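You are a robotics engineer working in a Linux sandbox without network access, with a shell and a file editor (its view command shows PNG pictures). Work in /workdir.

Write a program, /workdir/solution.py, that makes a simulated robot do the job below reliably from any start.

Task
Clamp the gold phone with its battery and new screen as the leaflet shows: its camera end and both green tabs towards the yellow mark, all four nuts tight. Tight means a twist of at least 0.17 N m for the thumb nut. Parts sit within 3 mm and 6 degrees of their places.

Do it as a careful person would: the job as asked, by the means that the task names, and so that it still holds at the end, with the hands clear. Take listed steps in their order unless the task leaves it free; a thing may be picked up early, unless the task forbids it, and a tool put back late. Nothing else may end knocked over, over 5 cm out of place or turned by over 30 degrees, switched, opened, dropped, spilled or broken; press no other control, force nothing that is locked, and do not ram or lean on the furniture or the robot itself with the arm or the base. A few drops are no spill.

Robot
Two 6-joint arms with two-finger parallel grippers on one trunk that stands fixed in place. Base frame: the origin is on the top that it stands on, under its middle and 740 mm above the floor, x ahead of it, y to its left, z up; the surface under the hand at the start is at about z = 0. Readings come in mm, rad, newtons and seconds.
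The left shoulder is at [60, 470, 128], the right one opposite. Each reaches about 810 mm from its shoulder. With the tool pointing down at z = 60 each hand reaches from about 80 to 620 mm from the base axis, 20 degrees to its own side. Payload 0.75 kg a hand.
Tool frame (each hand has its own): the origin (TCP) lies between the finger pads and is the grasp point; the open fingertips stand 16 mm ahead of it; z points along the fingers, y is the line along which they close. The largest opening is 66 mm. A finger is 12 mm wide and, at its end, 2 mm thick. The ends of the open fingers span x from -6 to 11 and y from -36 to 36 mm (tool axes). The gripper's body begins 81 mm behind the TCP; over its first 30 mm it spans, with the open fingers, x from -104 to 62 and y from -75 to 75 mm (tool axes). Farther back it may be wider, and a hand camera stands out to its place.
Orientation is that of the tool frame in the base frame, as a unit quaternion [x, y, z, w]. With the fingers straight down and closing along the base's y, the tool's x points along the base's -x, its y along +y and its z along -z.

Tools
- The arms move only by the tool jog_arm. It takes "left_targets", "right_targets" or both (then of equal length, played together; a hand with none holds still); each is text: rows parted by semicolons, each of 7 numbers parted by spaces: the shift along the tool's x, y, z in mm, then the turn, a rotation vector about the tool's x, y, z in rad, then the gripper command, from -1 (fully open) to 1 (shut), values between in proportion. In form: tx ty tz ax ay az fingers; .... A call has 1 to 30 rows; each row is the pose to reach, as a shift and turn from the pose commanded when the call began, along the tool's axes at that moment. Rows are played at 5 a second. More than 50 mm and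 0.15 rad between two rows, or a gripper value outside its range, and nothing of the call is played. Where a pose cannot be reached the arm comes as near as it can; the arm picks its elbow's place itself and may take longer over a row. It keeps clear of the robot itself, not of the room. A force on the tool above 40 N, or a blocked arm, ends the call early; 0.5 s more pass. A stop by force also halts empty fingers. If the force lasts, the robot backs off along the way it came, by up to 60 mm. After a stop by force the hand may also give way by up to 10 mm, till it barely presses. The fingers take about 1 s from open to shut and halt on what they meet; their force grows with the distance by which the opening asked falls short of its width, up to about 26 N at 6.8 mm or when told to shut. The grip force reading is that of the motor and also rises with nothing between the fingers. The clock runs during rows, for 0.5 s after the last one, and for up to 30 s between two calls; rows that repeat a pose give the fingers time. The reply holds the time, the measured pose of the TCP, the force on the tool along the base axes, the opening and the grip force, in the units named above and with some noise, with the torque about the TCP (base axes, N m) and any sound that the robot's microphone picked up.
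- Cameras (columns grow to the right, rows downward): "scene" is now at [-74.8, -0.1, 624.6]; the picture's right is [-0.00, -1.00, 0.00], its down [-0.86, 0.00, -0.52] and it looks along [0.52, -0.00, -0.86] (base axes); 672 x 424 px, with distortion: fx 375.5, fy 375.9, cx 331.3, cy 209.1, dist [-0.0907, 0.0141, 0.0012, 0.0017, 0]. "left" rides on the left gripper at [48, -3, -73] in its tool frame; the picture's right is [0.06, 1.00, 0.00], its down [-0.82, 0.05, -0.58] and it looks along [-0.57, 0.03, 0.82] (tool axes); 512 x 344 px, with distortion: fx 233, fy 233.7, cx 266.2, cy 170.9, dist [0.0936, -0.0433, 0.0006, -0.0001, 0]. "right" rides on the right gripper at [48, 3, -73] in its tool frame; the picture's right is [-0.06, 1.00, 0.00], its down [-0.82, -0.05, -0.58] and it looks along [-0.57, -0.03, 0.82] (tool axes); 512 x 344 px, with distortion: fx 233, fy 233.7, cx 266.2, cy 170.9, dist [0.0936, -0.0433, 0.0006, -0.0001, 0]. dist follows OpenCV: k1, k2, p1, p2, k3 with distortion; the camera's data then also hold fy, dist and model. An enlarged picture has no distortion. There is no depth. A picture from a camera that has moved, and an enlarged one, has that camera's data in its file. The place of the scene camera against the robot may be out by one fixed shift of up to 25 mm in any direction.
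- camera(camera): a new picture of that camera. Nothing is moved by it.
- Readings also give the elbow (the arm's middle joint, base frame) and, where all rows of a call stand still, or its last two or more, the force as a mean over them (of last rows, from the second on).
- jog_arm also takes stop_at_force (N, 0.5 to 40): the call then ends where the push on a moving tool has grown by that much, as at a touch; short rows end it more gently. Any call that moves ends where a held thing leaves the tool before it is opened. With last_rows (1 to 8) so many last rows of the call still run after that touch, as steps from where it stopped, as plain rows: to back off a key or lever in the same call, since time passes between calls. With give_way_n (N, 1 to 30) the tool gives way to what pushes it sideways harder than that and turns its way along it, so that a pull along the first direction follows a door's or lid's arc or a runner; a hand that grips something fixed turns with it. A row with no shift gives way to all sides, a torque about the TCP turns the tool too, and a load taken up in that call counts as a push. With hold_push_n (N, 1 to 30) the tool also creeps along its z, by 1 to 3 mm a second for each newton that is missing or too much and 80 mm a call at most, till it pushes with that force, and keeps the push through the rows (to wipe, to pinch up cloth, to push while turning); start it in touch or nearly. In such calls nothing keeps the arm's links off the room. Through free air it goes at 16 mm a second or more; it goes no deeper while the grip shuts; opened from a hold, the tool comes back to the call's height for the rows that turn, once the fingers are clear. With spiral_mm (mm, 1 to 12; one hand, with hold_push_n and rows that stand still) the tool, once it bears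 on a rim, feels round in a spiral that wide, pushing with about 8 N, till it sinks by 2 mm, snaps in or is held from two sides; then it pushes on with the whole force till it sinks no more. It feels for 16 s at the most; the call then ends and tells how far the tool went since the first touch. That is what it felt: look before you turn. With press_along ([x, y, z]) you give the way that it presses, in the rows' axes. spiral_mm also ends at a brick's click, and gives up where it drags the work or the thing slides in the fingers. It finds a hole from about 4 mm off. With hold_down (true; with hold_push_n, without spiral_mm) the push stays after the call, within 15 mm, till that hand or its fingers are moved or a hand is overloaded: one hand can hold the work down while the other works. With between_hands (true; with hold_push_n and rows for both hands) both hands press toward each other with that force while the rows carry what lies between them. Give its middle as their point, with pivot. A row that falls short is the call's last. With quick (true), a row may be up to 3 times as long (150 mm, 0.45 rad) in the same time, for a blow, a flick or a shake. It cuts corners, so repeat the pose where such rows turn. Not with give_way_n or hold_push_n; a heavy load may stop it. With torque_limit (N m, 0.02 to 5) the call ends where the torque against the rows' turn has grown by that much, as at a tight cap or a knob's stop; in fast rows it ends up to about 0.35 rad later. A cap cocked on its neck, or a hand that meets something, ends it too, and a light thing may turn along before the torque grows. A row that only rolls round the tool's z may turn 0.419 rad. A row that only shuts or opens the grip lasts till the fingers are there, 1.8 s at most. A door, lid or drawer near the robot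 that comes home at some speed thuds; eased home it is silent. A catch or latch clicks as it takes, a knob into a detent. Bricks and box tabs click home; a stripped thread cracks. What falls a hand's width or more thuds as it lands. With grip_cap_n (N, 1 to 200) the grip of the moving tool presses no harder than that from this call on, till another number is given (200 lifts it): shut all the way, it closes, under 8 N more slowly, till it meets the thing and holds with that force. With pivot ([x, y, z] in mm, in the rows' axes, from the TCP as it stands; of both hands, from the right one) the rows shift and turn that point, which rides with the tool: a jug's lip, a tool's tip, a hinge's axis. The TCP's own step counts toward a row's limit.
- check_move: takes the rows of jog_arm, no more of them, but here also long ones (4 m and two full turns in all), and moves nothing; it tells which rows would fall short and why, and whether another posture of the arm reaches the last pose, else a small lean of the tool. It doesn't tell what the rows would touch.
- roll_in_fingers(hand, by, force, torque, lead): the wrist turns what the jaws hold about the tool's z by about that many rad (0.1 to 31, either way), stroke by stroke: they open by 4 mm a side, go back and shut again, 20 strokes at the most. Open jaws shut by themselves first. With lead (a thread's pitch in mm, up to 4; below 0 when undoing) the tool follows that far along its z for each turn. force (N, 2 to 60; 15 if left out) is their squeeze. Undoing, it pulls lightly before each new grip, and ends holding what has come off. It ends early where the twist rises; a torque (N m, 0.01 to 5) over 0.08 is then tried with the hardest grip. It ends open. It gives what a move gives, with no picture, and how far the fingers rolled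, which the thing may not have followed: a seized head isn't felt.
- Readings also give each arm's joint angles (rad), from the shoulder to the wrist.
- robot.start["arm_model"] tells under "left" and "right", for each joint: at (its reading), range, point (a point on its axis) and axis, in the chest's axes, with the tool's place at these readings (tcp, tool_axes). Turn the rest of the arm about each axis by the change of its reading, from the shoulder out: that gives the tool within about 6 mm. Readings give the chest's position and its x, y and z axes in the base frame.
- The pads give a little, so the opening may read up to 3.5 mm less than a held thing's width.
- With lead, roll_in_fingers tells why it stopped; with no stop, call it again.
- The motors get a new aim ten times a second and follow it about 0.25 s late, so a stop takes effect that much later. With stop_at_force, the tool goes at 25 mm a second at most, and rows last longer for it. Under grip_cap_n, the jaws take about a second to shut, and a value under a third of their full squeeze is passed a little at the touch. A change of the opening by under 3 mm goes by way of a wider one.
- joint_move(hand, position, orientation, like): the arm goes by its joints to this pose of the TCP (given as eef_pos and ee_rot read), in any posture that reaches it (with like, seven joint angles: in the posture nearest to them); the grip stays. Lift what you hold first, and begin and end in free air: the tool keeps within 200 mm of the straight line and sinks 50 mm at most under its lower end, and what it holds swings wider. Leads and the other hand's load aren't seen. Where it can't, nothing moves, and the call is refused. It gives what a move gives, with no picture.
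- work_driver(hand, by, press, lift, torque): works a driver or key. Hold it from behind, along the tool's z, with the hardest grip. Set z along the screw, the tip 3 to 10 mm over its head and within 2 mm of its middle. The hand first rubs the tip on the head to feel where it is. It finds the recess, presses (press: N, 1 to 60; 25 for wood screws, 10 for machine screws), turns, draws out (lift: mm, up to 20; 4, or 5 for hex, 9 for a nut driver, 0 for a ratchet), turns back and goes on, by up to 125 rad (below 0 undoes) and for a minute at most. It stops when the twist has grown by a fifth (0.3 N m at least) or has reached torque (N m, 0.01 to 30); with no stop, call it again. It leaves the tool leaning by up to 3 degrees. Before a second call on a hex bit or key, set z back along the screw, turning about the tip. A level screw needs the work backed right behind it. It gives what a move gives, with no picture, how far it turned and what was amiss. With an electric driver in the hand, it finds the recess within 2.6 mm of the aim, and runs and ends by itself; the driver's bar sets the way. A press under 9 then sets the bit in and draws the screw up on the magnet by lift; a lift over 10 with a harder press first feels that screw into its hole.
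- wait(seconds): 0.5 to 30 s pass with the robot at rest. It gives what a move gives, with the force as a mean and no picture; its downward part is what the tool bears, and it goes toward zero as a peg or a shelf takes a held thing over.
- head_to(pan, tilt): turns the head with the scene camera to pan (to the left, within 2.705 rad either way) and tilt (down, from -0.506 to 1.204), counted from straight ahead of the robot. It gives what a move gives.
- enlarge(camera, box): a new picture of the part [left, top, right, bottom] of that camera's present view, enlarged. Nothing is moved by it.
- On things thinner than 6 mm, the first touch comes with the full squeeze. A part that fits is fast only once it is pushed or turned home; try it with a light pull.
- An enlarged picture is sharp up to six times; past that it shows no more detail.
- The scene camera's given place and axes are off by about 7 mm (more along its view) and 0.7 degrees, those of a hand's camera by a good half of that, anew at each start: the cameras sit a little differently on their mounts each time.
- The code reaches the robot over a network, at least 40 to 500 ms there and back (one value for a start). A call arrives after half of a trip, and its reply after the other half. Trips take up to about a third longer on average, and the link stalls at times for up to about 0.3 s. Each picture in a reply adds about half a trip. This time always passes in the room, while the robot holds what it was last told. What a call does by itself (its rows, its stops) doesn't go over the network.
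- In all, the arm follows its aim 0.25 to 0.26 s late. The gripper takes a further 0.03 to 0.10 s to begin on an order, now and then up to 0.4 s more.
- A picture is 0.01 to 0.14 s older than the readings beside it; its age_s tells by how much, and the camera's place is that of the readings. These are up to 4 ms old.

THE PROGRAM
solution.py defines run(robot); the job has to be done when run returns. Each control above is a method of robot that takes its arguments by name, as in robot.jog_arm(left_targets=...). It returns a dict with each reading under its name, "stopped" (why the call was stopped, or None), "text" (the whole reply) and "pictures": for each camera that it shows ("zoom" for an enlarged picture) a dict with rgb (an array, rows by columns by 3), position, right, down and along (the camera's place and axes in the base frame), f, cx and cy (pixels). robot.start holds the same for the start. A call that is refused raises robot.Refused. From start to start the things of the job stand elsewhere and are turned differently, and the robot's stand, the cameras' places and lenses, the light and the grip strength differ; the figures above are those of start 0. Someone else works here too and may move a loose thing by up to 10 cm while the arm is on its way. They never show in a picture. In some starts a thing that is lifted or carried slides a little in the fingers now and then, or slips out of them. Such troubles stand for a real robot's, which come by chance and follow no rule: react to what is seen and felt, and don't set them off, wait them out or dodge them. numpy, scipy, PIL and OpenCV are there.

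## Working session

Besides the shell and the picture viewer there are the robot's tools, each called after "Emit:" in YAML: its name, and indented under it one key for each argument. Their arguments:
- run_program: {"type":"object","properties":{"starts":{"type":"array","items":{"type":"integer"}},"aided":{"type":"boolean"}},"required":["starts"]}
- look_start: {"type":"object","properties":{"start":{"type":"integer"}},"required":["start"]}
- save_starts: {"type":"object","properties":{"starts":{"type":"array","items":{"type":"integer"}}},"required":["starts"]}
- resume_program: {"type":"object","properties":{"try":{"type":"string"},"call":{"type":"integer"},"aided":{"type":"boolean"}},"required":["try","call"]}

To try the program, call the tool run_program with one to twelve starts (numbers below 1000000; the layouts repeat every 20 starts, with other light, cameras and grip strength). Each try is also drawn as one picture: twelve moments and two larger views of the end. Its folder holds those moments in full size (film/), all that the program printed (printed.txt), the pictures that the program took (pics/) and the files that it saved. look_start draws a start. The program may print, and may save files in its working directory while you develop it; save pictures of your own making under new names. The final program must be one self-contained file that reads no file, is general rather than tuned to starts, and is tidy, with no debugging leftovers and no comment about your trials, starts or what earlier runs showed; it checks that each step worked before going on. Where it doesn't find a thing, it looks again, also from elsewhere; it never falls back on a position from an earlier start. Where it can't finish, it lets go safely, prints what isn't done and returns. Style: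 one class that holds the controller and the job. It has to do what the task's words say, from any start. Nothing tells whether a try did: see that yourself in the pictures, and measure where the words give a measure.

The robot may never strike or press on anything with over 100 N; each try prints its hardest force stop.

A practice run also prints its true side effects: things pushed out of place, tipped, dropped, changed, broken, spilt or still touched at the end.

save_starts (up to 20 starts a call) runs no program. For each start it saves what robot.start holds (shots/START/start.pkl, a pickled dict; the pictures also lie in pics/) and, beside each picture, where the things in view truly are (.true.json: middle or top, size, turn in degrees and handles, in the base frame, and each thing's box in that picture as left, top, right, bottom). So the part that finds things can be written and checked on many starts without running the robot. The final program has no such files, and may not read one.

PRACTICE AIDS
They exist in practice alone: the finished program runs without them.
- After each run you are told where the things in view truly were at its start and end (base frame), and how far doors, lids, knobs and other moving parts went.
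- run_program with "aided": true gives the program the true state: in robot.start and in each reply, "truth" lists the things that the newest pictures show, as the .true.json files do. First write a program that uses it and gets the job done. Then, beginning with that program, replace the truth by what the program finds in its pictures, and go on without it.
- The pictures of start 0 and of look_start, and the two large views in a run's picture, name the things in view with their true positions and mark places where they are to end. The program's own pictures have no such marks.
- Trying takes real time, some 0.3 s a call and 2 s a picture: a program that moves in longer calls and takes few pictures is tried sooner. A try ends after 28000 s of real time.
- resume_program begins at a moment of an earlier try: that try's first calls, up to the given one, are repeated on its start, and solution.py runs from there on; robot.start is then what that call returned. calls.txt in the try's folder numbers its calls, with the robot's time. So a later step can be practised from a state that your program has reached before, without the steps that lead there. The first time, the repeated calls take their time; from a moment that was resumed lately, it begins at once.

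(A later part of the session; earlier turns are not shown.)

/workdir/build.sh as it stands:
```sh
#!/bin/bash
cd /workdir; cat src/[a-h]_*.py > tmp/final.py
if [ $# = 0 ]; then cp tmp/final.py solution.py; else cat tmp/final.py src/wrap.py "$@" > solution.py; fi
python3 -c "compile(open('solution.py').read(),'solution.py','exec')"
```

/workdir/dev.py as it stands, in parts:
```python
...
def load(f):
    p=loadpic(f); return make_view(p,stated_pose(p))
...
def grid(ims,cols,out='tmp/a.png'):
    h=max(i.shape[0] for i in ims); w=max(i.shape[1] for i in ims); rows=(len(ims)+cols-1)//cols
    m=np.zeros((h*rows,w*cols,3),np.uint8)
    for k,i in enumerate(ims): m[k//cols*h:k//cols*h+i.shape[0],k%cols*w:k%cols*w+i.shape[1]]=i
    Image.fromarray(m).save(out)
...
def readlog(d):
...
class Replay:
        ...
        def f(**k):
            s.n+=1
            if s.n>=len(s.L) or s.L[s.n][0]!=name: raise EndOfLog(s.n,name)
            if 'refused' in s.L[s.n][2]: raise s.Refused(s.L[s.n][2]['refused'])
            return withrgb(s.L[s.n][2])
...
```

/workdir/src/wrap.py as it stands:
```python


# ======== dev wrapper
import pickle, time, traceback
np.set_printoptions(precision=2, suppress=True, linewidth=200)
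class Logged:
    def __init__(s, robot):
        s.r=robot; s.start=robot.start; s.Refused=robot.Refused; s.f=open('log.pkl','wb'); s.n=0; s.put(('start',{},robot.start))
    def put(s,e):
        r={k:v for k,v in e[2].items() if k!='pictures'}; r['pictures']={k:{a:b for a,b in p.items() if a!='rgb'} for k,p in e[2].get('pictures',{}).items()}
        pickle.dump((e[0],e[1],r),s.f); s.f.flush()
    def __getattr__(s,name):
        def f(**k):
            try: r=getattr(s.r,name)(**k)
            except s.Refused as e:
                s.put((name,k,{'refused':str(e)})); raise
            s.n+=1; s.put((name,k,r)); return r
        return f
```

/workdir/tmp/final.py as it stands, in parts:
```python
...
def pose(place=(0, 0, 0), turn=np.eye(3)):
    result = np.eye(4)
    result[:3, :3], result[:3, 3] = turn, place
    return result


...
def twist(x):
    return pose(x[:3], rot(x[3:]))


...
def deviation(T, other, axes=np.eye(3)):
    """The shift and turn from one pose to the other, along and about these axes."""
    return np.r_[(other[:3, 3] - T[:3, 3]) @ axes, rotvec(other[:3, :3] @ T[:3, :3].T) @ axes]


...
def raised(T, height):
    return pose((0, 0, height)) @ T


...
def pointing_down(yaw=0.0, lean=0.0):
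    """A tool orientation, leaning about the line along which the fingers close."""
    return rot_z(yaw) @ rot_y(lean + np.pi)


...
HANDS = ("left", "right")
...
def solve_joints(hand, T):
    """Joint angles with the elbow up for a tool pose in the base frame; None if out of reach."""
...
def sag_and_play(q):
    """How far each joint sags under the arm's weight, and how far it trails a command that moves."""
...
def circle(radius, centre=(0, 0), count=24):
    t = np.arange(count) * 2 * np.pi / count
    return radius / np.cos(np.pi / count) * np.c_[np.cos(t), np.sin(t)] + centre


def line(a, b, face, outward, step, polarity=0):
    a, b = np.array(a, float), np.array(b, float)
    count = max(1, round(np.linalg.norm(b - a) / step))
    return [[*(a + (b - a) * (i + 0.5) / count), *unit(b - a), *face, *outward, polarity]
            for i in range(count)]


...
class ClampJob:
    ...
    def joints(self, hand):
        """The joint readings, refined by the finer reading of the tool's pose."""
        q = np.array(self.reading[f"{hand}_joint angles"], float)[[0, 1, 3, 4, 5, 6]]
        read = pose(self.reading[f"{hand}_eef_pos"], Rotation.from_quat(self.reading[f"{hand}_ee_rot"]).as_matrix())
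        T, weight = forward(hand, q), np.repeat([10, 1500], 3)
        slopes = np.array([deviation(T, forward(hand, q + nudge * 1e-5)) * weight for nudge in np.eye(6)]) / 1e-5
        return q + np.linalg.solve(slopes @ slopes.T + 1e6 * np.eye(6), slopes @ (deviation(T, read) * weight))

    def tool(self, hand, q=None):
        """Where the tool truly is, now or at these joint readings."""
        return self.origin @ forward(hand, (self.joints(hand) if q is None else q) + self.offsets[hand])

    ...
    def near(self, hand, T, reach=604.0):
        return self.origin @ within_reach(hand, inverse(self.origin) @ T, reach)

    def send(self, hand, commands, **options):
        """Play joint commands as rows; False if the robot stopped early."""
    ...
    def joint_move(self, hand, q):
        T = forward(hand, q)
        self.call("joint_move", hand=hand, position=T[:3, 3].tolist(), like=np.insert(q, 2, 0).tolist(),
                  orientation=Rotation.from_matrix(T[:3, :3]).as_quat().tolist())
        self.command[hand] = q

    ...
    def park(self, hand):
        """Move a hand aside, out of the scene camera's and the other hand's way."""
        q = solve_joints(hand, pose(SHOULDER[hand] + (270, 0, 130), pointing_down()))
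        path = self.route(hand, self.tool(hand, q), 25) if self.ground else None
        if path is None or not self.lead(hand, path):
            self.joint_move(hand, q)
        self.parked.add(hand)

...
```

Emit:
run_program:
  starts: [0,1,2,3,4,5,6,7,8,9]
  aided: true

```text
start 0: the program ran to its end; ended at 163 s after 104 calls; force stops 0; side effects: none; picture: runs/009_start0/film.png
truly, at the start (base frame, mm): corner stop middle [167.0, 97.0, 14.0], turned -136.0 degrees; corner stop middle [368.0, -148.0, 22.0], turned -116.0 degrees; corner stop middle [435.0, -394.0, 14.0], turned -113.0 degrees; corner stop middle [326.0, -230.0, 22.0], turned -11.0 degrees; silicone mat middle [277.0, 411.0, 19.0], turned -90.0 degrees; blue battery middle [372.0, 256.0, 18.0], turned -90.0 degrees; gold phone body middle [277.0, 256.0, 20.0], turned -90.0 degrees; new screen middle [467.0, 256.0, 18.0], turned -90.0 degrees; foam pad middle [372.0, 411.0, 20.0], turned -90.0 degrees; pressure plate middle [528.0, 479.0, 22.0], turned -118.0 degrees; cross bar middle [205.0, -360.0, 10.0], turned 27.0 degrees; cross bar middle [537.0, -239.0, 11.0], turned 141.0 degrees; buffer ring middle [474.0, -167.0, 13.0], turned -7.0 degrees; buffer ring middle [192.0, -142.0, 5.0], turned -178.0 degrees; buffer ring middle [200.0, -66.0, 5.0], turned -180.0 degrees; buffer ring middle [393.0, -320.0, 13.0], turned 119.0 degrees
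truly, at the end (base frame, mm): corner stop middle [167.0, 97.0, 14.0], turned -136.0 degrees; corner stop middle [368.0, -148.0, 22.0], turned -116.0 degrees; corner stop middle [435.0, -394.0, 14.0], turned -113.0 degrees; corner stop middle [326.0, -230.0, 22.0], turned -11.0 degrees; silicone mat middle [277.0, 411.0, 19.0], turned -90.0 degrees; blue battery middle [372.0, 256.0, 18.0], turned -90.0 degrees; gold phone body middle [277.0, 256.0, 20.0], turned -90.0 degrees; new screen middle [467.0, 256.0, 18.0], turned -90.0 degrees; foam pad middle [372.0, 411.0, 20.0], turned -90.0 degrees; pressure plate middle [528.0, 479.0, 22.0], turned -118.0 degrees; cross bar middle [205.0, -360.0, 10.0], turned 27.0 degrees; cross bar middle [537.0, -239.0, 11.0], turned 141.0 degrees; buffer ring middle [474.0, -167.0, 13.0], turned -7.0 degrees; buffer ring middle [192.0, -142.0, 5.0], turned -178.0 degrees; buffer ring middle [200.0, -66.0, 5.0], turned -180.0 degrees; buffer ring middle [393.0, -320.0, 13.0], turned 119.0 degrees

start 1: the program ran to its end; ended at 152 s after 104 calls; force stops 0; side effects: none; picture: runs/009_start1/film.png
truly, at the start (base frame, mm): corner stop middle [324.0, -246.0, 22.0], turned 119.0 degrees; corner stop middle [338.0, -96.0, 22.0], turned -86.0 degrees; corner stop middle [243.0, -262.0, 22.0], turned 78.0 degrees; corner stop middle [425.0, -284.0, 22.0], turned 92.0 degrees; silicone mat middle [277.0, 411.0, 19.0], turned -90.0 degrees; blue battery middle [372.0, 256.0, 18.0], turned -90.0 degrees; gold phone body middle [277.0, 256.0, 20.0], turned -90.0 degrees; new screen middle [467.0, 256.0, 18.0], turned -90.0 degrees; foam pad middle [372.0, 411.0, 20.0], turned -90.0 degrees; pressure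 plate middle [509.0, 497.0, 21.0], turned 116.0 degrees; cross bar middle [284.0, -157.0, 13.0], turned 160.0 degrees; cross bar middle [532.0, -247.0, 11.0], turned -20.0 degrees; buffer ring middle [377.0, -263.0, 13.0], turned 29.0 degrees; buffer ring middle [182.0, -206.0, 5.0], turned -75.0 degrees; buffer ring middle [353.0, -329.0, 13.0], turned -96.0 degrees; buffer ring middle [263.0, -322.0, 13.0], turned -136.0 degrees
truly, at the end (base frame, mm): corner stop middle [324.0, -246.0, 22.0], turned 119.0 degrees; corner stop middle [338.0, -96.0, 22.0], turned -86.0 degrees; corner stop middle [243.0, -262.0, 22.0], turned 78.0 degrees; corner stop middle [425.0, -284.0, 22.0], turned 92.0 degrees; silicone mat middle [277.0, 411.0, 19.0], turned -90.0 degrees; blue battery middle [372.0, 256.0, 18.0], turned -90.0 degrees; gold phone body middle [277.0, 256.0, 20.0], turned -90.0 degrees; new screen middle [467.0, 256.0, 18.0], turned -90.0 degrees; foam pad middle [372.0, 411.0, 20.0], turned -90.0 degrees; pressure plate middle [509.0, 497.0, 21.0], turned 116.0 degrees; cross bar middle [284.0, -157.0, 13.0], turned 160.0 degrees; cross bar middle [532.0, -247.0, 11.0], turned -20.0 degrees; buffer ring middle [377.0, -263.0, 13.0], turned 29.0 degrees; buffer ring middle [182.0, -206.0, 5.0], turned -75.0 degrees; buffer ring middle [353.0, -329.0, 13.0], turned -96.0 degrees; buffer ring middle [263.0, -322.0, 13.0], turned -136.0 degrees

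start 2: the program ran to its end; ended at 143 s after 104 calls; force stops 0; side effects: none; picture: runs/009_start2/film.png
truly, at the start (base frame, mm): corner stop middle [361.0, -379.0, 22.0], turned -165.0 degrees; corner stop middle [106.0, -107.0, 14.0], turned 29.0 degrees; corner stop middle [453.0, -414.0, 14.0], turned 163.0 degrees; corner stop middle [426.0, -325.0, 22.0], turned 6.0 degrees; silicone mat middle [227.0, 361.0, 19.0], turned -90.0 degrees; blue battery middle [322.0, 206.0, 18.0], turned -90.0 degrees; gold phone body middle [227.0, 206.0, 20.0], turned -90.0 degrees; new screen middle [417.0, 206.0, 18.0], turned -90.0 degrees; foam pad middle [322.0, 361.0, 20.0], turned -90.0 degrees; pressure plate middle [503.0, 351.0, 19.0], turned 62.0 degrees; cross bar middle [378.0, -200.0, 13.0], turned 90.0 degrees; cross bar middle [559.0, -276.0, 5.0], turned -157.0 degrees; buffer ring middle [166.0, 19.0, 8.0], turned -85.0 degrees; buffer ring middle [425.0, 17.0, 13.0], turned 122.0 degrees; buffer ring middle [422.0, -177.0, 13.0], turned -58.0 degrees; buffer ring middle [225.0, -323.0, 13.0], turned 132.0 degrees
truly, at the end (base frame, mm): corner stop middle [106.0, -107.0, 14.0], turned 29.0 degrees; corner stop middle [453.0, -414.0, 14.0], turned 163.0 degrees; corner stop middle [426.0, -325.0, 22.0], turned 6.0 degrees; silicone mat middle [227.0, 361.0, 19.0], turned -90.0 degrees; blue battery middle [322.0, 206.0, 18.0], turned -90.0 degrees; gold phone body middle [227.0, 206.0, 20.0], turned -90.0 degrees; new screen middle [417.0, 206.0, 18.0], turned -90.0 degrees; foam pad middle [322.0, 361.0, 20.0], turned -90.0 degrees; pressure plate middle [503.0, 351.0, 19.0], turned 62.0 degrees; cross bar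 middle [378.0, -200.0, 13.0], turned 90.0 degrees; cross bar middle [559.0, -276.0, 5.0], turned -157.0 degrees; buffer ring middle [166.0, 19.0, 8.0], turned -85.0 degrees; buffer ring middle [425.0, 17.0, 13.0], turned 122.0 degrees; buffer ring middle [422.0, -177.0, 13.0], turned -58.0 degrees; buffer ring middle [225.0, -323.0, 13.0], turned 132.0 degrees; thumb nut middle [271.0, -162.0, 15.0], turned 130.0 degrees

start 3: the program ran to its end; ended at 167 s after 104 calls; force stops 0; side effects: none; picture: runs/009_start3/film.png
truly, at the start (base frame, mm): corner stop middle [442.0, -147.0, 22.0], turned -77.0 degrees; corner stop middle [395.0, -414.0, 13.0], turned -179.0 degrees; corner stop middle [449.0, -338.0, 22.0], turned -114.0 degrees; corner stop middle [216.0, -213.0, 22.0], turned 54.0 degrees; silicone mat middle [227.0, 361.0, 19.0], turned -90.0 degrees; blue battery middle [322.0, 206.0, 18.0], turned -90.0 degrees; gold phone body middle [227.0, 206.0, 20.0], turned -90.0 degrees; new screen middle [417.0, 206.0, 18.0], turned -90.0 degrees; foam pad middle [322.0, 361.0, 20.0], turned -90.0 degrees; pressure plate middle [489.0, 348.0, 19.0], turned -70.0 degrees; cross bar middle [278.0, -342.0, 13.0], turned 82.0 degrees; cross bar middle [349.0, -176.0, 13.0], turned -70.0 degrees; buffer ring middle [218.0, 22.0, 13.0], turned 124.0 degrees; buffer ring middle [119.0, -208.0, 5.0], turned 87.0 degrees; buffer ring middle [170.0, -195.0, 9.0], turned 109.0 degrees; buffer ring middle [124.0, -83.0, 5.0], turned 113.0 degrees
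truly, at the end (base frame, mm): corner stop middle [442.0, -147.0, 22.0], turned -77.0 degrees; corner stop middle [395.0, -414.0, 13.0], turned -179.0 degrees; corner stop middle [449.0, -338.0, 22.0], turned -114.0 degrees; corner stop middle [216.0, -213.0, 22.0], turned 54.0 degrees; silicone mat middle [227.0, 361.0, 19.0], turned -90.0 degrees; blue battery middle [322.0, 206.0, 18.0], turned -90.0 degrees; gold phone body middle [227.0, 206.0, 20.0], turned -90.0 degrees; new screen middle [417.0, 206.0, 18.0], turned -90.0 degrees; foam pad middle [322.0, 361.0, 20.0], turned -90.0 degrees; pressure plate middle [489.0, 348.0, 19.0], turned -70.0 degrees; cross bar middle [278.0, -342.0, 13.0], turned 82.0 degrees; cross bar middle [349.0, -176.0, 13.0], turned -70.0 degrees; buffer ring middle [218.0, 22.0, 13.0], turned 124.0 degrees; buffer ring middle [119.0, -208.0, 5.0], turned 87.0 degrees; buffer ring middle [170.0, -195.0, 9.0], turned 109.0 degrees; buffer ring middle [124.0, -83.0, 5.0], turned 113.0 degrees

start 4: the program ran to its end; ended at 146 s after 104 calls; force stops 0; side effects: none; picture: runs/009_start4/film.png
truly, at the start (base frame, mm): corner stop middle [187.0, -341.0, 14.0], turned -163.0 degrees; corner stop middle [371.0, -284.0, 22.0], turned 65.0 degrees; corner stop middle [500.0, -300.0, 22.0], turned -65.0 degrees; silicone mat middle [277.0, 411.0, 19.0], turned -90.0 degrees; blue battery middle [372.0, 256.0, 18.0], turned -90.0 degrees; gold phone body middle [277.0, 256.0, 20.0], turned -90.0 degrees; new screen middle [467.0, 256.0, 18.0], turned -90.0 degrees; foam pad middle [372.0, 411.0, 20.0], turned -90.0 degrees; pressure plate middle [534.0, 456.0, 19.0], turned 83.0 degrees; cross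 bar middle [199.0, -203.0, 9.0], turned 109.0 degrees; cross bar middle [492.0, -194.0, 13.0], turned -90.0 degrees; buffer ring middle [164.0, 94.0, 5.0], turned 6.0 degrees; buffer ring middle [403.0, -371.0, 5.0], turned 36.0 degrees; buffer ring middle [415.0, -176.0, 13.0], turned 31.0 degrees; buffer ring middle [247.0, -56.0, 13.0], turned -62.0 degrees; thumb nut middle [215.0, 31.0, 12.0], turned 97.0 degrees
truly, at the end (base frame, mm): corner stop middle [187.0, -341.0, 14.0], turned -163.0 degrees; corner stop middle [371.0, -284.0, 22.0], turned 65.0 degrees; corner stop middle [500.0, -300.0, 22.0], turned -65.0 degrees; corner stop middle [567.0, -255.0, 14.0], turned -18.0 degrees; silicone mat middle [277.0, 411.0, 19.0], turned -90.0 degrees; blue battery middle [372.0, 256.0, 18.0], turned -90.0 degrees; gold phone body middle [277.0, 256.0, 20.0], turned -90.0 degrees; new screen middle [467.0, 256.0, 18.0], turned -90.0 degrees; foam pad middle [372.0, 411.0, 20.0], turned -90.0 degrees; pressure plate middle [534.0, 456.0, 19.0], turned 83.0 degrees; cross bar middle [199.0, -203.0, 9.0], turned 109.0 degrees; cross bar middle [492.0, -194.0, 13.0], turned -90.0 degrees; buffer ring middle [164.0, 94.0, 5.0], turned 6.0 degrees; buffer ring middle [403.0, -371.0, 5.0], turned 36.0 degrees; buffer ring middle [415.0, -176.0, 13.0], turned 31.0 degrees; buffer ring middle [247.0, -56.0, 13.0], turned -62.0 degrees

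start 5: the program ran to its end; ended at 149 s after 104 calls; force stops 0; side effects: none; picture: runs/009_start5/film.png
truly, at the start (base frame, mm): corner stop middle [181.0, 117.0, 14.0], turned 108.0 degrees; corner stop middle [187.0, 54.0, 14.0], turned 62.0 degrees; corner stop middle [112.0, -13.0, 14.0], turned 15.0 degrees; corner stop middle [274.0, -328.0, 22.0], turned -170.0 degrees; silicone mat middle [277.0, 411.0, 19.0], turned -90.0 degrees; blue battery middle [372.0, 256.0, 18.0], turned -90.0 degrees; gold phone body middle [277.0, 256.0, 20.0], turned -90.0 degrees; new screen middle [467.0, 256.0, 18.0], turned -90.0 degrees; foam pad middle [372.0, 411.0, 20.0], turned -90.0 degrees; pressure plate middle [493.0, 475.0, 26.0], turned 91.0 degrees; cross bar middle [434.0, -375.0, 10.0], turned -108.0 degrees; cross bar middle [467.0, -239.0, 13.0], turned 143.0 degrees; buffer ring middle [446.0, -163.0, 13.0], turned 174.0 degrees; buffer ring middle [258.0, 6.0, 13.0], turned 94.0 degrees; buffer ring middle [432.0, -93.0, 13.0], turned -106.0 degrees; buffer ring middle [193.0, -151.0, 5.0], turned -151.0 degrees
truly, at the end (base frame, mm): corner stop middle [181.0, 117.0, 14.0], turned 108.0 degrees; corner stop middle [187.0, 54.0, 14.0], turned 62.0 degrees; corner stop middle [112.0, -13.0, 14.0], turned 15.0 degrees; corner stop middle [274.0, -328.0, 22.0], turned -170.0 degrees; silicone mat middle [277.0, 411.0, 19.0], turned -90.0 degrees; blue battery middle [372.0, 256.0, 18.0], turned -90.0 degrees; gold phone body middle [277.0, 256.0, 20.0], turned -90.0 degrees; new screen middle [467.0, 256.0, 18.0], turned -90.0 degrees; foam pad middle [372.0, 411.0, 20.0], turned -90.0 degrees; pressure plate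 middle [493.0, 475.0, 26.0], turned 91.0 degrees; cross bar middle [434.0, -375.0, 10.0], turned -108.0 degrees; cross bar middle [467.0, -239.0, 13.0], turned 143.0 degrees; buffer ring middle [446.0, -163.0, 13.0], turned 174.0 degrees; buffer ring middle [258.0, 6.0, 13.0], turned 94.0 degrees; buffer ring middle [432.0, -93.0, 13.0], turned -106.0 degrees; buffer ring middle [193.0, -151.0, 5.0], turned -151.0 degrees

start 6: the program ran to its end; ended at 177 s after 104 calls; force stops 0; side effects: none; picture: runs/009_start6/film.png
truly, at the start (base frame, mm): corner stop middle [167.0, -29.0, 14.0], turned 94.0 degrees; corner stop middle [183.0, -219.0, 14.0], turned 86.0 degrees; corner stop middle [541.0, -182.0, 14.0], turned -118.0 degrees; corner stop middle [430.0, -288.0, 22.0], turned 70.0 degrees; silicone mat middle [277.0, 411.0, 19.0], turned -90.0 degrees; blue battery middle [372.0, 256.0, 18.0], turned -90.0 degrees; gold phone body middle [277.0, 256.0, 20.0], turned -90.0 degrees; new screen middle [467.0, 256.0, 18.0], turned -90.0 degrees; foam pad middle [372.0, 411.0, 20.0], turned -90.0 degrees; pressure plate middle [546.0, 449.0, 18.0], turned -87.0 degrees; cross bar middle [407.0, -157.0, 13.0], turned 23.0 degrees; cross bar middle [492.0, -194.0, 13.0], turned -90.0 degrees; buffer ring middle [273.0, -330.0, 13.0], turned 79.0 degrees; buffer ring middle [237.0, 90.0, 13.0], turned 73.0 degrees; buffer ring middle [485.0, -63.0, 13.0], turned -169.0 degrees; buffer ring middle [314.0, -79.0, 13.0], turned -153.0 degrees
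truly, at the end (base frame, mm): corner stop middle [167.0, -29.0, 14.0], turned 94.0 degrees; corner stop middle [183.0, -219.0, 14.0], turned 86.0 degrees; corner stop middle [541.0, -182.0, 14.0], turned -118.0 degrees; corner stop middle [430.0, -288.0, 22.0], turned 70.0 degrees; silicone mat middle [277.0, 411.0, 19.0], turned -90.0 degrees; blue battery middle [372.0, 256.0, 18.0], turned -90.0 degrees; gold phone body middle [277.0, 256.0, 20.0], turned -90.0 degrees; new screen middle [467.0, 256.0, 18.0], turned -90.0 degrees; foam pad middle [372.0, 411.0, 20.0], turned -90.0 degrees; pressure plate middle [546.0, 449.0, 18.0], turned -87.0 degrees; cross bar middle [407.0, -157.0, 13.0], turned 23.0 degrees; cross bar middle [492.0, -194.0, 13.0], turned -90.0 degrees; buffer ring middle [273.0, -330.0, 13.0], turned 79.0 degrees; buffer ring middle [237.0, 90.0, 13.0], turned 73.0 degrees; buffer ring middle [485.0, -63.0, 13.0], turned -169.0 degrees; buffer ring middle [314.0, -79.0, 13.0], turned -153.0 degrees

start 7: the program ran to its end; ended at 130 s after 104 calls; force stops 0; side effects: none; picture: runs/009_start7/film.png
truly, at the start (base frame, mm): corner stop middle [372.0, -388.0, 14.0], turned 144.0 degrees; corner stop middle [318.0, -78.0, 22.0], turned -177.0 degrees; corner stop middle [272.0, 92.0, 22.0], turned -94.0 degrees; silicone mat middle [277.0, 411.0, 19.0], turned -90.0 degrees; blue battery middle [372.0, 256.0, 18.0], turned -90.0 degrees; gold phone body middle [277.0, 256.0, 20.0], turned -90.0 degrees; new screen middle [467.0, 256.0, 18.0], turned -90.0 degrees; foam pad middle [372.0, 411.0, 20.0], turned -90.0 degrees; pressure plate middle [520.0, 389.0, 22.0], turned 102.0 degrees; cross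 bar middle [245.0, -108.0, 13.0], turned -116.0 degrees; cross bar middle [486.0, -123.0, 13.0], turned 86.0 degrees; buffer ring middle [212.0, 170.0, 5.0], turned -117.0 degrees; buffer ring middle [469.0, 71.0, 13.0], turned 176.0 degrees; buffer ring middle [563.0, -198.0, 5.0], turned -164.0 degrees; thumb nut middle [244.0, 11.0, 15.0], turned -3.0 degrees; thumb nut middle [443.0, -102.0, 15.0], turned -118.0 degrees
truly, at the end (base frame, mm): corner stop middle [372.0, -388.0, 14.0], turned 144.0 degrees; corner stop middle [318.0, -78.0, 22.0], turned -177.0 degrees; corner stop middle [272.0, 92.0, 22.0], turned -94.0 degrees; corner stop middle [583.0, -283.0, 14.0], turned 119.0 degrees; silicone mat middle [277.0, 411.0, 19.0], turned -90.0 degrees; blue battery middle [372.0, 256.0, 18.0], turned -90.0 degrees; gold phone body middle [277.0, 256.0, 20.0], turned -90.0 degrees; new screen middle [467.0, 256.0, 18.0], turned -90.0 degrees; foam pad middle [372.0, 411.0, 20.0], turned -90.0 degrees; pressure plate middle [520.0, 389.0, 22.0], turned 102.0 degrees; cross bar middle [245.0, -108.0, 13.0], turned -116.0 degrees; cross bar middle [486.0, -123.0, 13.0], turned 86.0 degrees; buffer ring middle [212.0, 170.0, 5.0], turned -117.0 degrees; buffer ring middle [320.0, -392.0, 5.0], turned 37.0 degrees; buffer ring middle [469.0, 71.0, 13.0], turned 176.0 degrees; buffer ring middle [563.0, -198.0, 5.0], turned -164.0 degrees

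start 8: the program ran to its end; ended at 137 s after 104 calls; force stops 0; side effects: none; picture: runs/009_start8/film.png
truly, at the start (base frame, mm): corner stop middle [211.0, -3.0, 14.0], turned -98.0 degrees; corner stop middle [140.0, -61.0, 14.0], turned -49.0 degrees; corner stop middle [198.0, -282.0, 14.0], turned -79.0 degrees; corner stop middle [497.0, -85.0, 22.0], turned 71.0 degrees; silicone mat middle [277.0, 361.0, 19.0], turned -90.0 degrees; blue battery middle [372.0, 206.0, 18.0], turned -90.0 degrees; gold phone body middle [277.0, 206.0, 20.0], turned -90.0 degrees; new screen middle [467.0, 206.0, 18.0], turned -90.0 degrees; foam pad middle [372.0, 361.0, 20.0], turned -90.0 degrees; pressure plate middle [514.0, 373.0, 25.0], turned 29.0 degrees; cross bar middle [246.0, -448.0, 5.0], turned 146.0 degrees; cross bar middle [516.0, -294.0, 13.0], turned -102.0 degrees; buffer ring middle [319.0, -269.0, 13.0], turned 146.0 degrees; buffer ring middle [194.0, 90.0, 5.0], turned -115.0 degrees; buffer ring middle [221.0, -116.0, 9.0], turned -153.0 degrees; buffer ring middle [375.0, -197.0, 13.0], turned 106.0 degrees
truly, at the end (base frame, mm): corner stop middle [211.0, -3.0, 14.0], turned -98.0 degrees; corner stop middle [140.0, -61.0, 14.0], turned -49.0 degrees; corner stop middle [198.0, -282.0, 14.0], turned -79.0 degrees; corner stop middle [497.0, -85.0, 22.0], turned 71.0 degrees; silicone mat middle [277.0, 361.0, 19.0], turned -90.0 degrees; blue battery middle [372.0, 206.0, 18.0], turned -90.0 degrees; gold phone body middle [277.0, 206.0, 20.0], turned -90.0 degrees; new screen middle [467.0, 206.0, 18.0], turned -90.0 degrees; foam pad middle [372.0, 361.0, 20.0], turned -90.0 degrees; pressure plate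 middle [514.0, 373.0, 25.0], turned 29.0 degrees; cross bar middle [246.0, -448.0, 5.0], turned 146.0 degrees; cross bar middle [516.0, -294.0, 13.0], turned -102.0 degrees; buffer ring middle [319.0, -269.0, 13.0], turned 146.0 degrees; buffer ring middle [194.0, 90.0, 5.0], turned -115.0 degrees; buffer ring middle [221.0, -116.0, 9.0], turned -153.0 degrees; buffer ring middle [375.0, -197.0, 13.0], turned 106.0 degrees

start 9: the program ran to its end; ended at 176 s after 104 calls; force stops 0; side effects: none; picture: runs/009_start9/film.png
truly, at the start (base frame, mm): corner stop middle [488.0, 2.0, 22.0], turned -137.0 degrees; corner stop middle [536.0, -382.0, 14.0], turned 65.0 degrees; corner stop middle [233.0, -23.0, 22.0], turned 69.0 degrees; corner stop middle [150.0, -9.0, 14.0], turned 172.0 degrees; silicone mat middle [277.0, 411.0, 19.0], turned -90.0 degrees; blue battery middle [372.0, 256.0, 18.0], turned -90.0 degrees; gold phone body middle [277.0, 256.0, 20.0], turned -90.0 degrees; new screen middle [467.0, 256.0, 18.0], turned -90.0 degrees; foam pad middle [372.0, 411.0, 20.0], turned -90.0 degrees; pressure plate middle [494.0, 400.0, 28.0], turned 16.0 degrees; cross bar middle [266.0, -372.0, 10.0], turned -91.0 degrees; cross bar middle [622.0, -254.0, 5.0], turned 131.0 degrees; buffer ring middle [480.0, -47.0, 13.0], turned 88.0 degrees; buffer ring middle [255.0, 122.0, 13.0], turned 60.0 degrees; buffer ring middle [219.0, -303.0, 9.0], turned 82.0 degrees; buffer ring middle [120.0, -143.0, 5.0], turned 71.0 degrees
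truly, at the end (base frame, mm): corner stop middle [488.0, 2.0, 22.0], turned -137.0 degrees; corner stop middle [536.0, -382.0, 14.0], turned 65.0 degrees; corner stop middle [233.0, -23.0, 22.0], turned 69.0 degrees; corner stop middle [150.0, -9.0, 14.0], turned 172.0 degrees; silicone mat middle [277.0, 411.0, 19.0], turned -90.0 degrees; blue battery middle [372.0, 256.0, 18.0], turned -90.0 degrees; gold phone body middle [277.0, 256.0, 20.0], turned -90.0 degrees; new screen middle [467.0, 256.0, 18.0], turned -90.0 degrees; foam pad middle [372.0, 411.0, 20.0], turned -90.0 degrees; pressure plate middle [494.0, 400.0, 28.0], turned 16.0 degrees; cross bar middle [266.0, -372.0, 10.0], turned -91.0 degrees; cross bar middle [622.0, -254.0, 5.0], turned 131.0 degrees; buffer ring middle [480.0, -47.0, 13.0], turned 88.0 degrees; buffer ring middle [255.0, 122.0, 13.0], turned 60.0 degrees; buffer ring middle [219.0, -303.0, 9.0], turned 82.0 degrees; buffer ring middle [120.0, -143.0, 5.0], turned 71.0 degrees
```

```bash
cd /workdir; for s in 0 3 6; do cut -c1-190 runs/009_start$s/dev.txt; done; cat runs/009_start*/dev.txt | python3 -c "
import sys,re,numpy as np
np.set_printoptions(precision=2,suppress=True)
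A=[[[float(x) for x in b.split()] for b in re.findall(r'\[([^\[\],]*)\]',l)[:3]] for l in sys.stdin]
for k in range(3): a=np.abs([x[k] for x in A]); print(np.median(a,0),np.percentile(a,90,axis=0))"
```

```text
r 1 1.71 [1.85 1.45 1.44 1.77 0.72 1.67] creep [ 0.08 -0.02  0.12] down [-0.8   0.26 -0.42] [[3, 2, 1, -1, -2, 3], [-2, -3, 1, -3, 0, -2]]
r 1 1.4 [0.88 1.17 1.71 1.61 1.11 1.05] creep [ 0.01 -0.18 -0.13] down [ 0.67  0.31 -0.56] [[1, 0, 4, 1, 0, 3], [-2, -1, -3, -3, -2, -3]]
r 1 1.21 [1.89 1.68 0.42 0.36 1.24 1.05] creep [-0.12 -0.33  0.3 ] down [-1.05  0.12 -1.49] [[2, 0, 2, 3, 0, 3], [-2, -3, 0, -3, -1, -6]]
r 1 2.02 [2.02 0.66 0.85 1.06 1.67 2.24] creep [0.11 0.29 0.29] down [ 1.06  0.91 -0.23] [[2, -3, 2, 2, 0, 7], [0, -2, -2, -4, 0, -3]]
r 1 2.21 [2.26 0.79 1.9  0.42 0.47 0.48] creep [0.13 0.11 0.14] down [-0.42 -1.35  0.11] [[-2, -4, 2, 2, 3, 5], [-5, -4, 1, -3, -3, -8]]
r 1 0.81 [3.21 1.43 1.21 2.69 2.88 1.1 ] creep [0.02 0.32 0.51] down [ 0.74  0.84 -0.82] [[1, -4, -2, 5, 6, 4], [0, 1, 3, -6, -8, -4]]
r 1 1.59 [1.27 1.05 2.22 2.61 0.91 2.61] creep [-0.51 -0.32 -0.02] down [0.47 0.62 0.56] [[2, 0, 3, 4, 5, 5], [-1, -1, -3, -5, -4, -4]]
r 1 2.14 [0.82 0.54 1.68 0.38 0.59 1.44] creep [ 0.02 -0.06  0.07] down [-0.29 -0.75 -1.03] [[3, 1, 3, 4, 1, 7], [-1, -3, 1, -3, -4, -4]]
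r 1 2.03 [2.42 1.12 0.32 0.59 1.5  1.17] creep [-0.12  0.02  0.08] down [-0.87 -0.83  0.11] [[2, 1, 1, 1, 2, 4], [-2, -4, -1, 0, 2, -2]]
r 1 1.51 [1.21 2.03 2.05 1.5  2.14 0.62] creep [-0.08 -0.08  0.  ] down [0.73 0.55 0.21] [[2, -1, 5, 1, 2, 5], [-1, -1, -3, 0, -1, -2]]
r 1 0.58 [3.23 1.72 6.78 0.65 1.41 0.82] creep [ 0.06 -0.29 -0.06] down [ 0.7   1.82 -2.33] [[2, 5, 0, 4, 4, 5], [0, -2, -10, -3, 6, -4]]
r 1 1.39 [1.88 1.77 1.16 1.41 2.1  1.6 ] creep [-0.24 -0.37 -0.13] down [0.61 0.81 0.03] [[1, 2, 1, 5, -2, 6], [-1, -1, -3, -5, 5, -5]]
r 1 1.19 [1.77 2.22 2.88 2.05 1.75 0.74] creep [-0.09  0.01  0.  ] down [2.28 0.72 0.71] [[3, 5, 2, 6, -2, 5], [-1, 0, -7, -5, 2, -5]]
r 1 1.48 [3.15 0.53 1.39 0.79 1.4  1.43] creep [0.16 0.16 0.18] down [ 0.12 -1.38  1.2 ] [[0, 2, 0, 8, 4, 5], [-1, -2, -4, -4, 3, -4]]
r 1 0.58 [5.28 3.02 2.44 1.3  1.45 1.96] creep [0.13 0.27 0.53] down [0.7  1.06 2.64] [[1, 5, -2, 7, 8, 7], [1, 3, -7, -5, -3, -5]]
r 1 1.98 [2.14 0.98 2.48 1.15 1.61 0.51] creep [0.12 0.11 0.2 ] down [-0.77 -0.25 -0.48] [[4, 0, -1, 5, 4, 7], [2, -2, -1, -3, -4, -3]]
r 1 2.15 [1.2  0.57 1.08 1.33 0.52 0.75] creep [0.08 0.03 0.1 ] down [-0.59 -1.29 -1.54] [[-1, 2, 1, -1, 1, 0], [-1, -1, -1, -4, 0, 0]]
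r 1 1.42 [1.88 2.08 2.37 0.84 0.81 0.33] creep [0.19 0.2  0.2 ] down [-0.04 -0.03 -0.07] [[2, 3, -1, -1, -3, 1], [-1, -3, 0, -4, 2, -2]]
r 1 1.91 [2.46 2.5  1.3  1.37 1.66 1.64] creep [-0.48 -0.16  0.09] down [ 1.33  1.53 -0.19] [[1, 2, -1, 2, -2, -1], [-4, -1, -2, -2, 2, -5]]
r 1 0.57 [3.62 1.21 1.95 2.94 6.9  3.46] creep [ 0.25 -0.25  0.97] down [-0.66 -0.3   4.  ] [[2, 3, 2, 3, 1, -1], [-2, -2, -8, -4, -1, 0]]
r 1 1.58 [3.17 0.75 1.99 0.26 0.85 0.53] creep [ 0.    0.   -0.09] down [ 0.51  0.28 -0.17] [[1, 1, 2, 4, 2, 1], [-4, -1, -1, -4, -1, -1]]
r 1 2.14 [1.02 0.37 1.25 1.27 0.26 0.72] creep [0.12 0.22 0.15] down [0.43 0.33 0.9 ] [[1, 0, 2, 3, 1, 0], [-4, -1, 0, -4, -1, -4]]
r 1 1.51 [1.68 1.16 2.28 1.13 0.73 1.03] creep [0.1  0.04 0.22] down [0.51 1.06 0.09] [[0, 0, 0, 1, 0, -1], [-4, 4, -7, -5, 1, -1]]
r 1 1.93 [3.07 2.18 1.32 1.27 1.12 0.74] creep [-0.02  0.21  0.35] down [-0.06 -0.21  0.33] [[2, -1, 1, 4, 1, 0], [-5, -2, -1, -3, 0, -3]]
[1.77 1.17 1.55 1.27 1.23 1.04] [3.36 2.51 3.1  2.44 2.21 2.27]
[0.09 0.16 0.15] [0.24 0.34 0.52]
[0.49 0.58 0.81] [1.17 1.35 2.45]
```

```bash
cd /workdir && cat > tmp/j1.py <<'E'
exec(open('dev.py').read())
def rowsq(a,h,T0):
    R=np.array([[float(x) for x in r.split()] for r in a[h+'_targets'].split(';')]); Ts=[T0@twist(r[:6]) for r in R]
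    return np.array([solve_joints(h,T) for T in Ts]),Ts[-1]
def moves(d):
    L=readlog(d); j=ClampJob.__new__(ClampJob); T={}; prev=None; out=[]
    for n,a,r in L:
        if n=='joint_move': T[a['hand']]=pose(a['position'],Rotation.from_quat(a['orientation']).as_matrix())
        if n=='jog_arm':
            h='left' if 'left_targets' in a else 'right'; c0=solve_joints(h,T[h]); Q,T[h]=rowsq(a,h,T[h]); j.reading=prev; q0=j.joints(h); j.reading=r; q1=j.joints(h)
            out.append(Record(h=h,c0=c0,Q=Q,q0=q0,q1=q1,r=r,a=a,dt=r['time_s']-prev['time_s']))
        if 'left_eef_pos' in r: prev=r
    return out
if __name__=='__main__':
    try:
        import matplotlib; matplotlib.use('Agg'); import matplotlib.pyplot as plt
    except Exception as e: print(e); plt=None
    im=np.full((900,1500,3),255,np.uint8)
    for s,col in((0,(255,0,0)),(3,(0,150,0)),(6,(0,0,255))):
        for m in moves(f'runs/009_start{s}'):
            if len(m.Q)>4: continue
            sag,play=sag_and_play(m.q0); x=(m.Q[-2]-m.q0+sag)*1e3; y=(m.q1-m.q0)*1e3
            for k in range(6): cv2.circle(im,(int(k%3*500+250+x[k]*11),int(k//3*450+225-y[k]*22)),2,col,-1)
    for k in range(6):
        for t in range(-20,21,5): cv2.line(im,(k%3*500+250+t*11,k//3*450+5),(k%3*500+250+t*11,k//3*450+445),(200,200,200) if t else (0,0,0))
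        for t in range(-10,11,5): cv2.line(im,(k%3*500+5,k//3*450+225+t*22),(k%3*500+495,k//3*450+225+t*22),(200,200,200) if t else (0,0,0))
    grid([im],1)
E
python3 tmp/j1.py
```

```text
No module named 'matplotlib'
```

View /workdir/tmp/a.png

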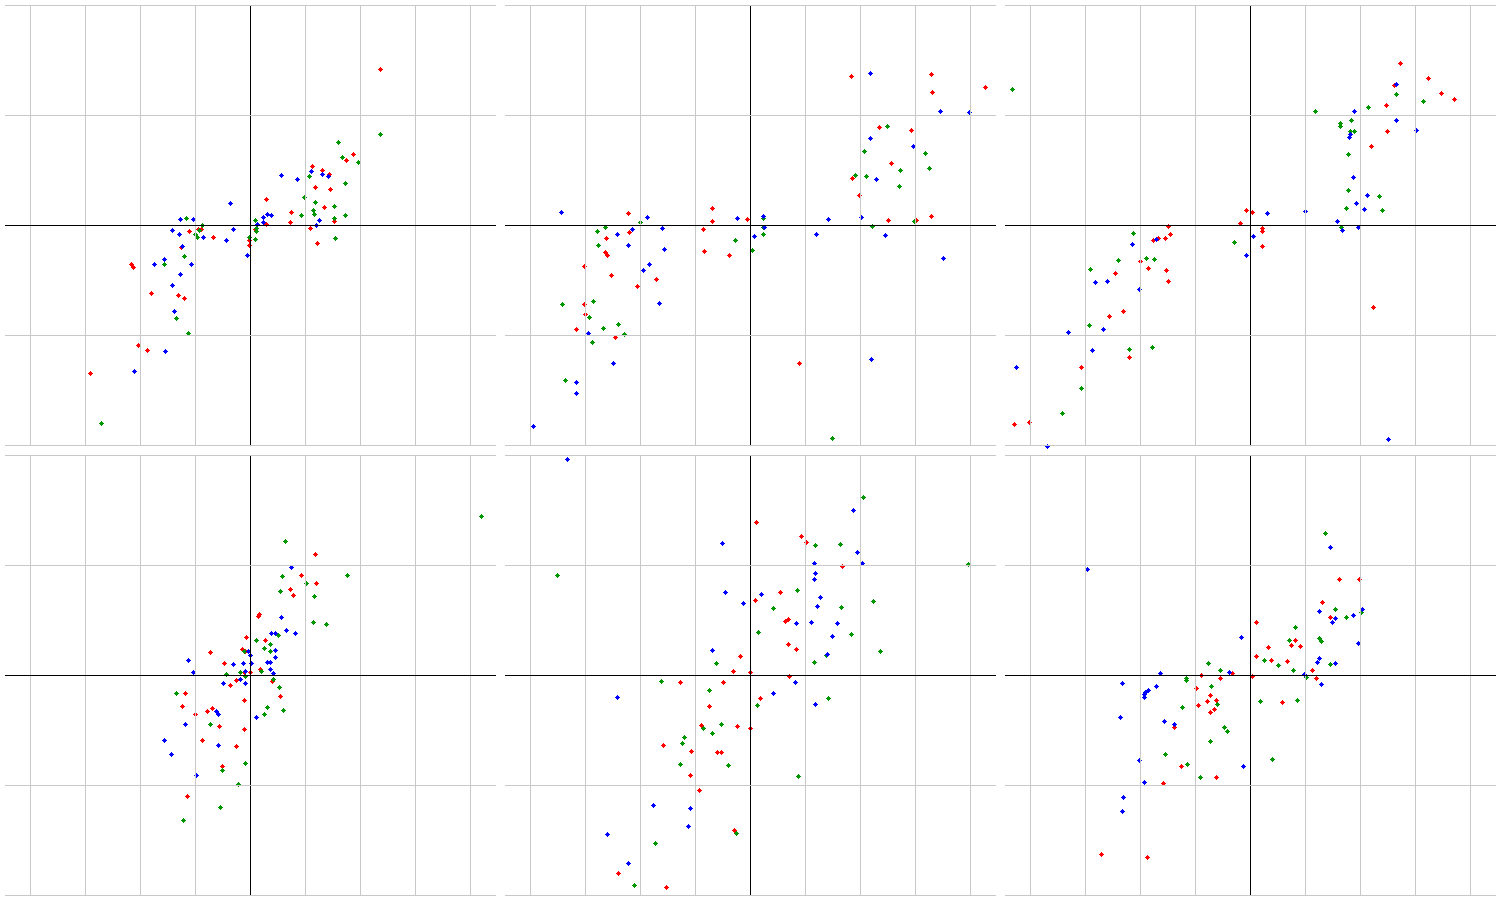

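```bash
cd /workdir && cat > tmp/j2.py <<'E'
__name__='x'; exec(open('tmp/j1.py').read())
np.set_printoptions(precision=1)
M=moves('runs/009_start3')
for m in M[8:26]:
    if len(m.Q)>8: print('travel'); continue
    print(len(m.Q),'edge',(m.Q[-2]-m.q0)*1e3,'fin',(m.Q[-1]-m.q0)[3:]*1e3,'moved',(m.q1-m.q0)*1e3,round(m.dt,1))
print(M[12].r['text'])
E
python3 tmp/j2.py
```

```text
4 edge [  5.4 -18.6   0.6   0.6   6.    6.3] fin [0.6 2.8 2.6] moved [ 2.2 -0.7  5.3  1.6  5.9  1.6] 1.6
6 edge [  9.6   4.5  33.7  -4.  -59.2  11.5] fin [ -0.6 -57.4   8. ] moved [  4.6  11.8  33.3  -0.9 -53.9   6.8] 2.0
4 edge [ 5.8 -6.2  3.3 -3.5 -8.   1.3] fin [-0.  -4.8  1.3] moved [ 0.5 -0.1  5.9 -2.3 -0.3  0.7] 1.9
4 edge [  6.   -4.9 -18.9   5.8 -10.5  -2.9] fin [ 2.9 -6.   0.4] moved [ 1.   4.5 -5.6  2.4 -9.6 -1.3] 1.7
4 edge [  0.5 -31.2   1.8  -2.2   8.2   5.1] fin [0.6 5.  1.9] moved [-0.2 -0.9  1.3  0.   5.9 -0.1] 1.6
7 edge [  0.5  -6.5  13.4  -2.6 -19.4   5.4] fin [  0.3 -16.4   2. ] moved [  0.2  -1.2  19.5   0.6 -19.4   0. ] 2.2
travel
4 edge [  5.8 -41.9 -24.5   7.    0.7   6.5] fin [4.8 0.7 3.3] moved [  0.7 -15.9  23.    2.3 -11.7   1.5] 1.8
6 edge [  6.  -69.7 111.8   5.4 -87.8   5.5] fin [  2.8 -86.    2.4] moved [  -0.1  -32.8  138.7    3.4 -106.5    3.2] 2.0
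5 edge [  6.6 -10.1 -43.9  -3.   22.3  -3.6] fin [-1.3 21.9 -1.5] moved [  1.3   0.8 -25.6  -4.7  18.7  -1. ] 1.8
4 edge [ -4.3 -37.3  -4.1   5.1   4.4  -3.8] fin [ 4.2  3.6 -1.1] moved [-0.  -0.1  5.1  4.2 -4.6  0.5] 1.7
4 edge [ -4.6 -24.  -22.1  -0.8  11.8  -5.8] fin [-0.6  9.6 -2.4] moved [-0.3 -1.2 -1.6  0.1  1.1 -0.2] 1.6
6 edge [  0.6 -44.1  21.7  -1.9 -18.8  -6.7] fin [ -1.  -15.2  -2.6] moved [  0.6 -17.3  41.6  -2.7 -19.7  -5.7] 2.1
travel
4 edge [  0.6 -35.5  -1.5  -1.1  -2.6  -2.7] fin [-1.   2.  -0.1] moved [-0.3 -3.6  0.8 -5.  -2.3  0.2] 1.7
6 edge [ -9.6  -3.3  40.2   4.1 -48.2  -9.2] fin [  5.3 -43.5  -6.3] moved [ -4.9   6.1  41.1   6.8 -44.3  -7.4] 2.1
4 edge [ -5.  -32.3   1.9  -0.4  -6.3   4. ] fin [-2.7 -0.4  1.5] moved [-0.5 -0.3  0.6 -0.1 -4.   0.2] 1.7
4 edge [  0.5 -32.8   4.   -2.5   9.2   4.3] fin [-3.7  3.6  1.5] moved [ 0.2 -5.3 11.1 -4.3  1.8 -1.1] 1.6
time_s: 54.1
left_eef_pos: [329.6, 469.3, 252.8]
left_ee_rot: [0.0, 1.0, 0.001, -0.009]
left_wrist_force: [1.0, 0.2, -0.2]
left_torque: [0.0, 0.02, 0.01]
left_finger_gap: 65.9
left_gripper_force: 0.1
left_joint angles: [0.003, -0.283, 0.0, 1.787, -0.002, 1.655, 0.002]
left_elbow: [34.0, 469.9, 433.1]
right_eef_pos: [287.5, -94.7, 132.6]
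right_ee_rot: [0.092, 0.996, 0.0, 0.0]
right_wrist_force: [1.1, 3.5, 0.7]
right_torque: [-0.06, 0.02, 0.02]
right_finger_gap: 65.9
right_gripper_force: 0.1
right_joint angles: [1.026, 0.3, 0.0, 1.487, 0.002, 1.354, 1.21]
right_elbow: [135.9, -344.9, 397.1]
right joints allow a turn about the tool's z of: [1.745, -4.189]
chest position: [-0.0, 0.0, 128.1]
chest axes: [[1.0, 0.0, 0.0], [0.0, 1.0, 0.0], [0.0, 0.0, 1.0]]
head pan, tilt: [0.0, 0.949]
```

```bash
cd /workdir && cat > src/exp2.py <<'E'
KINDS={}
def experiment(robot):
    j=ClampJob(robot); h='left'; D={}
    for k in HANDS: j.park(k)
    for name,p in (('mid',(330,80,130)),('far',(424,23,100))):
        T=pose(p,pointing_down(0.3)); q=solve_joints(h,T); j.joint_move(h,solve_joints(h,j.near(h,raised(T,40),600))); j.joint_move(h,q); c=q-sag_and_play(q)[0]
        def rec(key,cmds):
            j.send(h,cmds); D.setdefault((name,key),[]).append((cmds[-1]-c,j.joints(h)-q,deviation(T,j.tool(h))))
        k=np.array([.6,1,.9,.5,.5,.6])*1.2e-3
        if name=='mid':
            for i in list(range(0,28))+list(range(28,-22,-1)): rec('all',[c+k*i])
        for i in list(range(0,20))+list(range(20,-14,-1)): rec('wrist',[c+np.array([0,0,0,1,1,0])*7e-4*i])
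        d=np.array([1,1,1,1,-1,1.]); play=sag_and_play(q)[1]
        for key,sh in (('fast',[-40,-40,-20,-6,0,0]),('slow',[-30,-30,-20,-12,-8,-4,-2,0,0])):
            for o in (0,0,1,2,3,0,-1,-2,0):
                rec(key,[c+d*(s+o)*1e-3+d*play*(1 if i>1 else -1) for i,s in enumerate(sh)])
                rec(key+'c',[c+d*o*1e-3])
    pickle.dump(D,open('D.pkl','wb'))
def run(robot):
    experiment(Logged(robot))
E
./build.sh src/exp2.py
```

```text
(no output)
```

Emit:
run_program:
  starts: [10]

```text
start 10: the program ran to its end; ended at 278 s after 264 calls; force stops 0; side effects: none; picture: runs/010_start10/film.png
truly, at the start (base frame, mm): corner stop middle [240.0, -49.0, 22.0], turned -140.0 degrees; corner stop middle [428.0, -326.0, 22.0], turned 33.0 degrees; corner stop middle [119.0, -317.0, 14.0], turned -119.0 degrees; corner stop middle [477.0, -392.0, 14.0], turned -52.0 degrees; silicone mat middle [277.0, 411.0, 19.0], turned -90.0 degrees; blue battery middle [372.0, 256.0, 18.0], turned -90.0 degrees; gold phone body middle [277.0, 256.0, 20.0], turned -90.0 degrees; new screen middle [467.0, 256.0, 18.0], turned -90.0 degrees; foam pad middle [372.0, 411.0, 20.0], turned -90.0 degrees; pressure plate middle [552.0, 392.0, 19.0], turned 23.0 degrees; cross bar middle [442.0, -194.0, 13.0], turned -90.0 degrees; cross bar middle [540.0, -235.0, 11.0], turned -174.0 degrees; buffer ring middle [325.0, -221.0, 13.0], turned 142.0 degrees; buffer ring middle [186.0, -167.0, 5.0], turned 144.0 degrees; buffer ring middle [219.0, -363.0, 5.0], turned -55.0 degrees; buffer ring middle [337.0, -123.0, 13.0], turned 137.0 degrees
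truly, at the end (base frame, mm): corner stop middle [240.0, -49.0, 22.0], turned -140.0 degrees; corner stop middle [428.0, -326.0, 22.0], turned 33.0 degrees; corner stop middle [119.0, -317.0, 14.0], turned -119.0 degrees; corner stop middle [477.0, -392.0, 14.0], turned -52.0 degrees; silicone mat middle [277.0, 411.0, 19.0], turned -90.0 degrees; blue battery middle [372.0, 256.0, 18.0], turned -90.0 degrees; gold phone body middle [277.0, 256.0, 20.0], turned -90.0 degrees; new screen middle [467.0, 256.0, 18.0], turned -90.0 degrees; foam pad middle [372.0, 411.0, 20.0], turned -90.0 degrees; pressure plate middle [552.0, 392.0, 19.0], turned 23.0 degrees; cross bar middle [442.0, -194.0, 13.0], turned -90.0 degrees; cross bar middle [540.0, -235.0, 11.0], turned -174.0 degrees; buffer ring middle [325.0, -221.0, 13.0], turned 142.0 degrees; buffer ring middle [186.0, -167.0, 5.0], turned 144.0 degrees; buffer ring middle [219.0, -363.0, 5.0], turned -55.0 degrees; buffer ring middle [337.0, -123.0, 13.0], turned 137.0 degrees
```

```bash
cd /workdir && cat > tmp/j3.py <<'E'
exec(open('dev.py').read()); np.set_printoptions(precision=1)
D=pickle.load(open('runs/010_start10/D.pkl','rb'))
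im=np.full((800,1500,3),255,np.uint8)
def plot(cell,x,y,col,s):
    o=np.array([cell%4*375+187,cell//4*400+200])
    for t in range(-30,31,5):
        if abs(t*s)<185: cv2.line(im,tuple(map(int,o+(t*s,-190))),tuple(map(int,o+(t*s,190))),(220,220,220)); cv2.line(im,tuple(map(int,o+(-180,t*s))),tuple(map(int,o+(180,t*s))),(220,220,220))
    P=(o+np.c_[x,-y]*1e3*s).astype(np.int32); cv2.polylines(im,[P],False,col); [cv2.circle(im,tuple(map(int,p)),2,col,-1) for p in P]
A=np.array(D['mid','all'])
for k in range(6): plot(k,A[:,0,k],A[:,1,k],(255,0,0),5.5 if k<3 else 10)
for n,col in(('mid',(255,0,0)),('far',(0,0,255))):
    A=np.array(D[n,'wrist'])
    for k in(3,4): plot(k+3,A[:,0,k],A[:,1,k],col,10)
    print(n,'wrist test others',A[:,1,:3].std(0)*1e3)
    for key in('fast','slow'):
        A=np.array(D[n,key]); C=np.array(D[n,key+'c']); e=(A[:,1]-C[:,0])*1e3; f=(C[:,1]-A[:,1])*1e3
        print(n,key,'mean',e.mean(0),'std',e.std(0),'centre shift',f.mean(0),f.std(0))
grid([im],1)
E
python3 tmp/j3.py
```

```text
mid wrist test others [1.2 1.9 2.4]
mid fast mean [-1.4 -1.2  4.6  2.3 -4.9 -0.5] std [1.3 2.1 4.  2.2 3.8 2.4] centre shift [-0.1  0.2 -0.1 -0.6  3.4 -0.8] [0.3 0.6 1.5 1.7 4.7 1.2]
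mid slow mean [-1.6 -3.3  7.7  2.  -6.6 -0.9] std [1.  1.3 1.5 1.2 2.4 1.2] centre shift [ 0.2  0.1 -0.  -0.5  3.8  0.2] [0.3 0.6 0.6 1.1 3.  0.3]
far wrist test others [ 1.   7.4 16.5]
far fast mean [ 2.   7.1  8.2  2.9 -2.   1.7] std [0.9 4.6 5.9 1.6 5.1 1.9] centre shift [  0.1   1.  -25.2  -1.1  13.5   0.7] [ 0.5  4.6 13.7  2.2 11.2  1.1]
far slow mean [1.1 7.3 5.5 3.  1.7 4. ] std [ 1.   9.7 15.9  2.5  9.2  1.5] centre shift [ -0.2   1.1 -14.5  -1.3   6.6  -0.1] [ 0.3  3.4 18.7  3.3 11.6  0.7]
```

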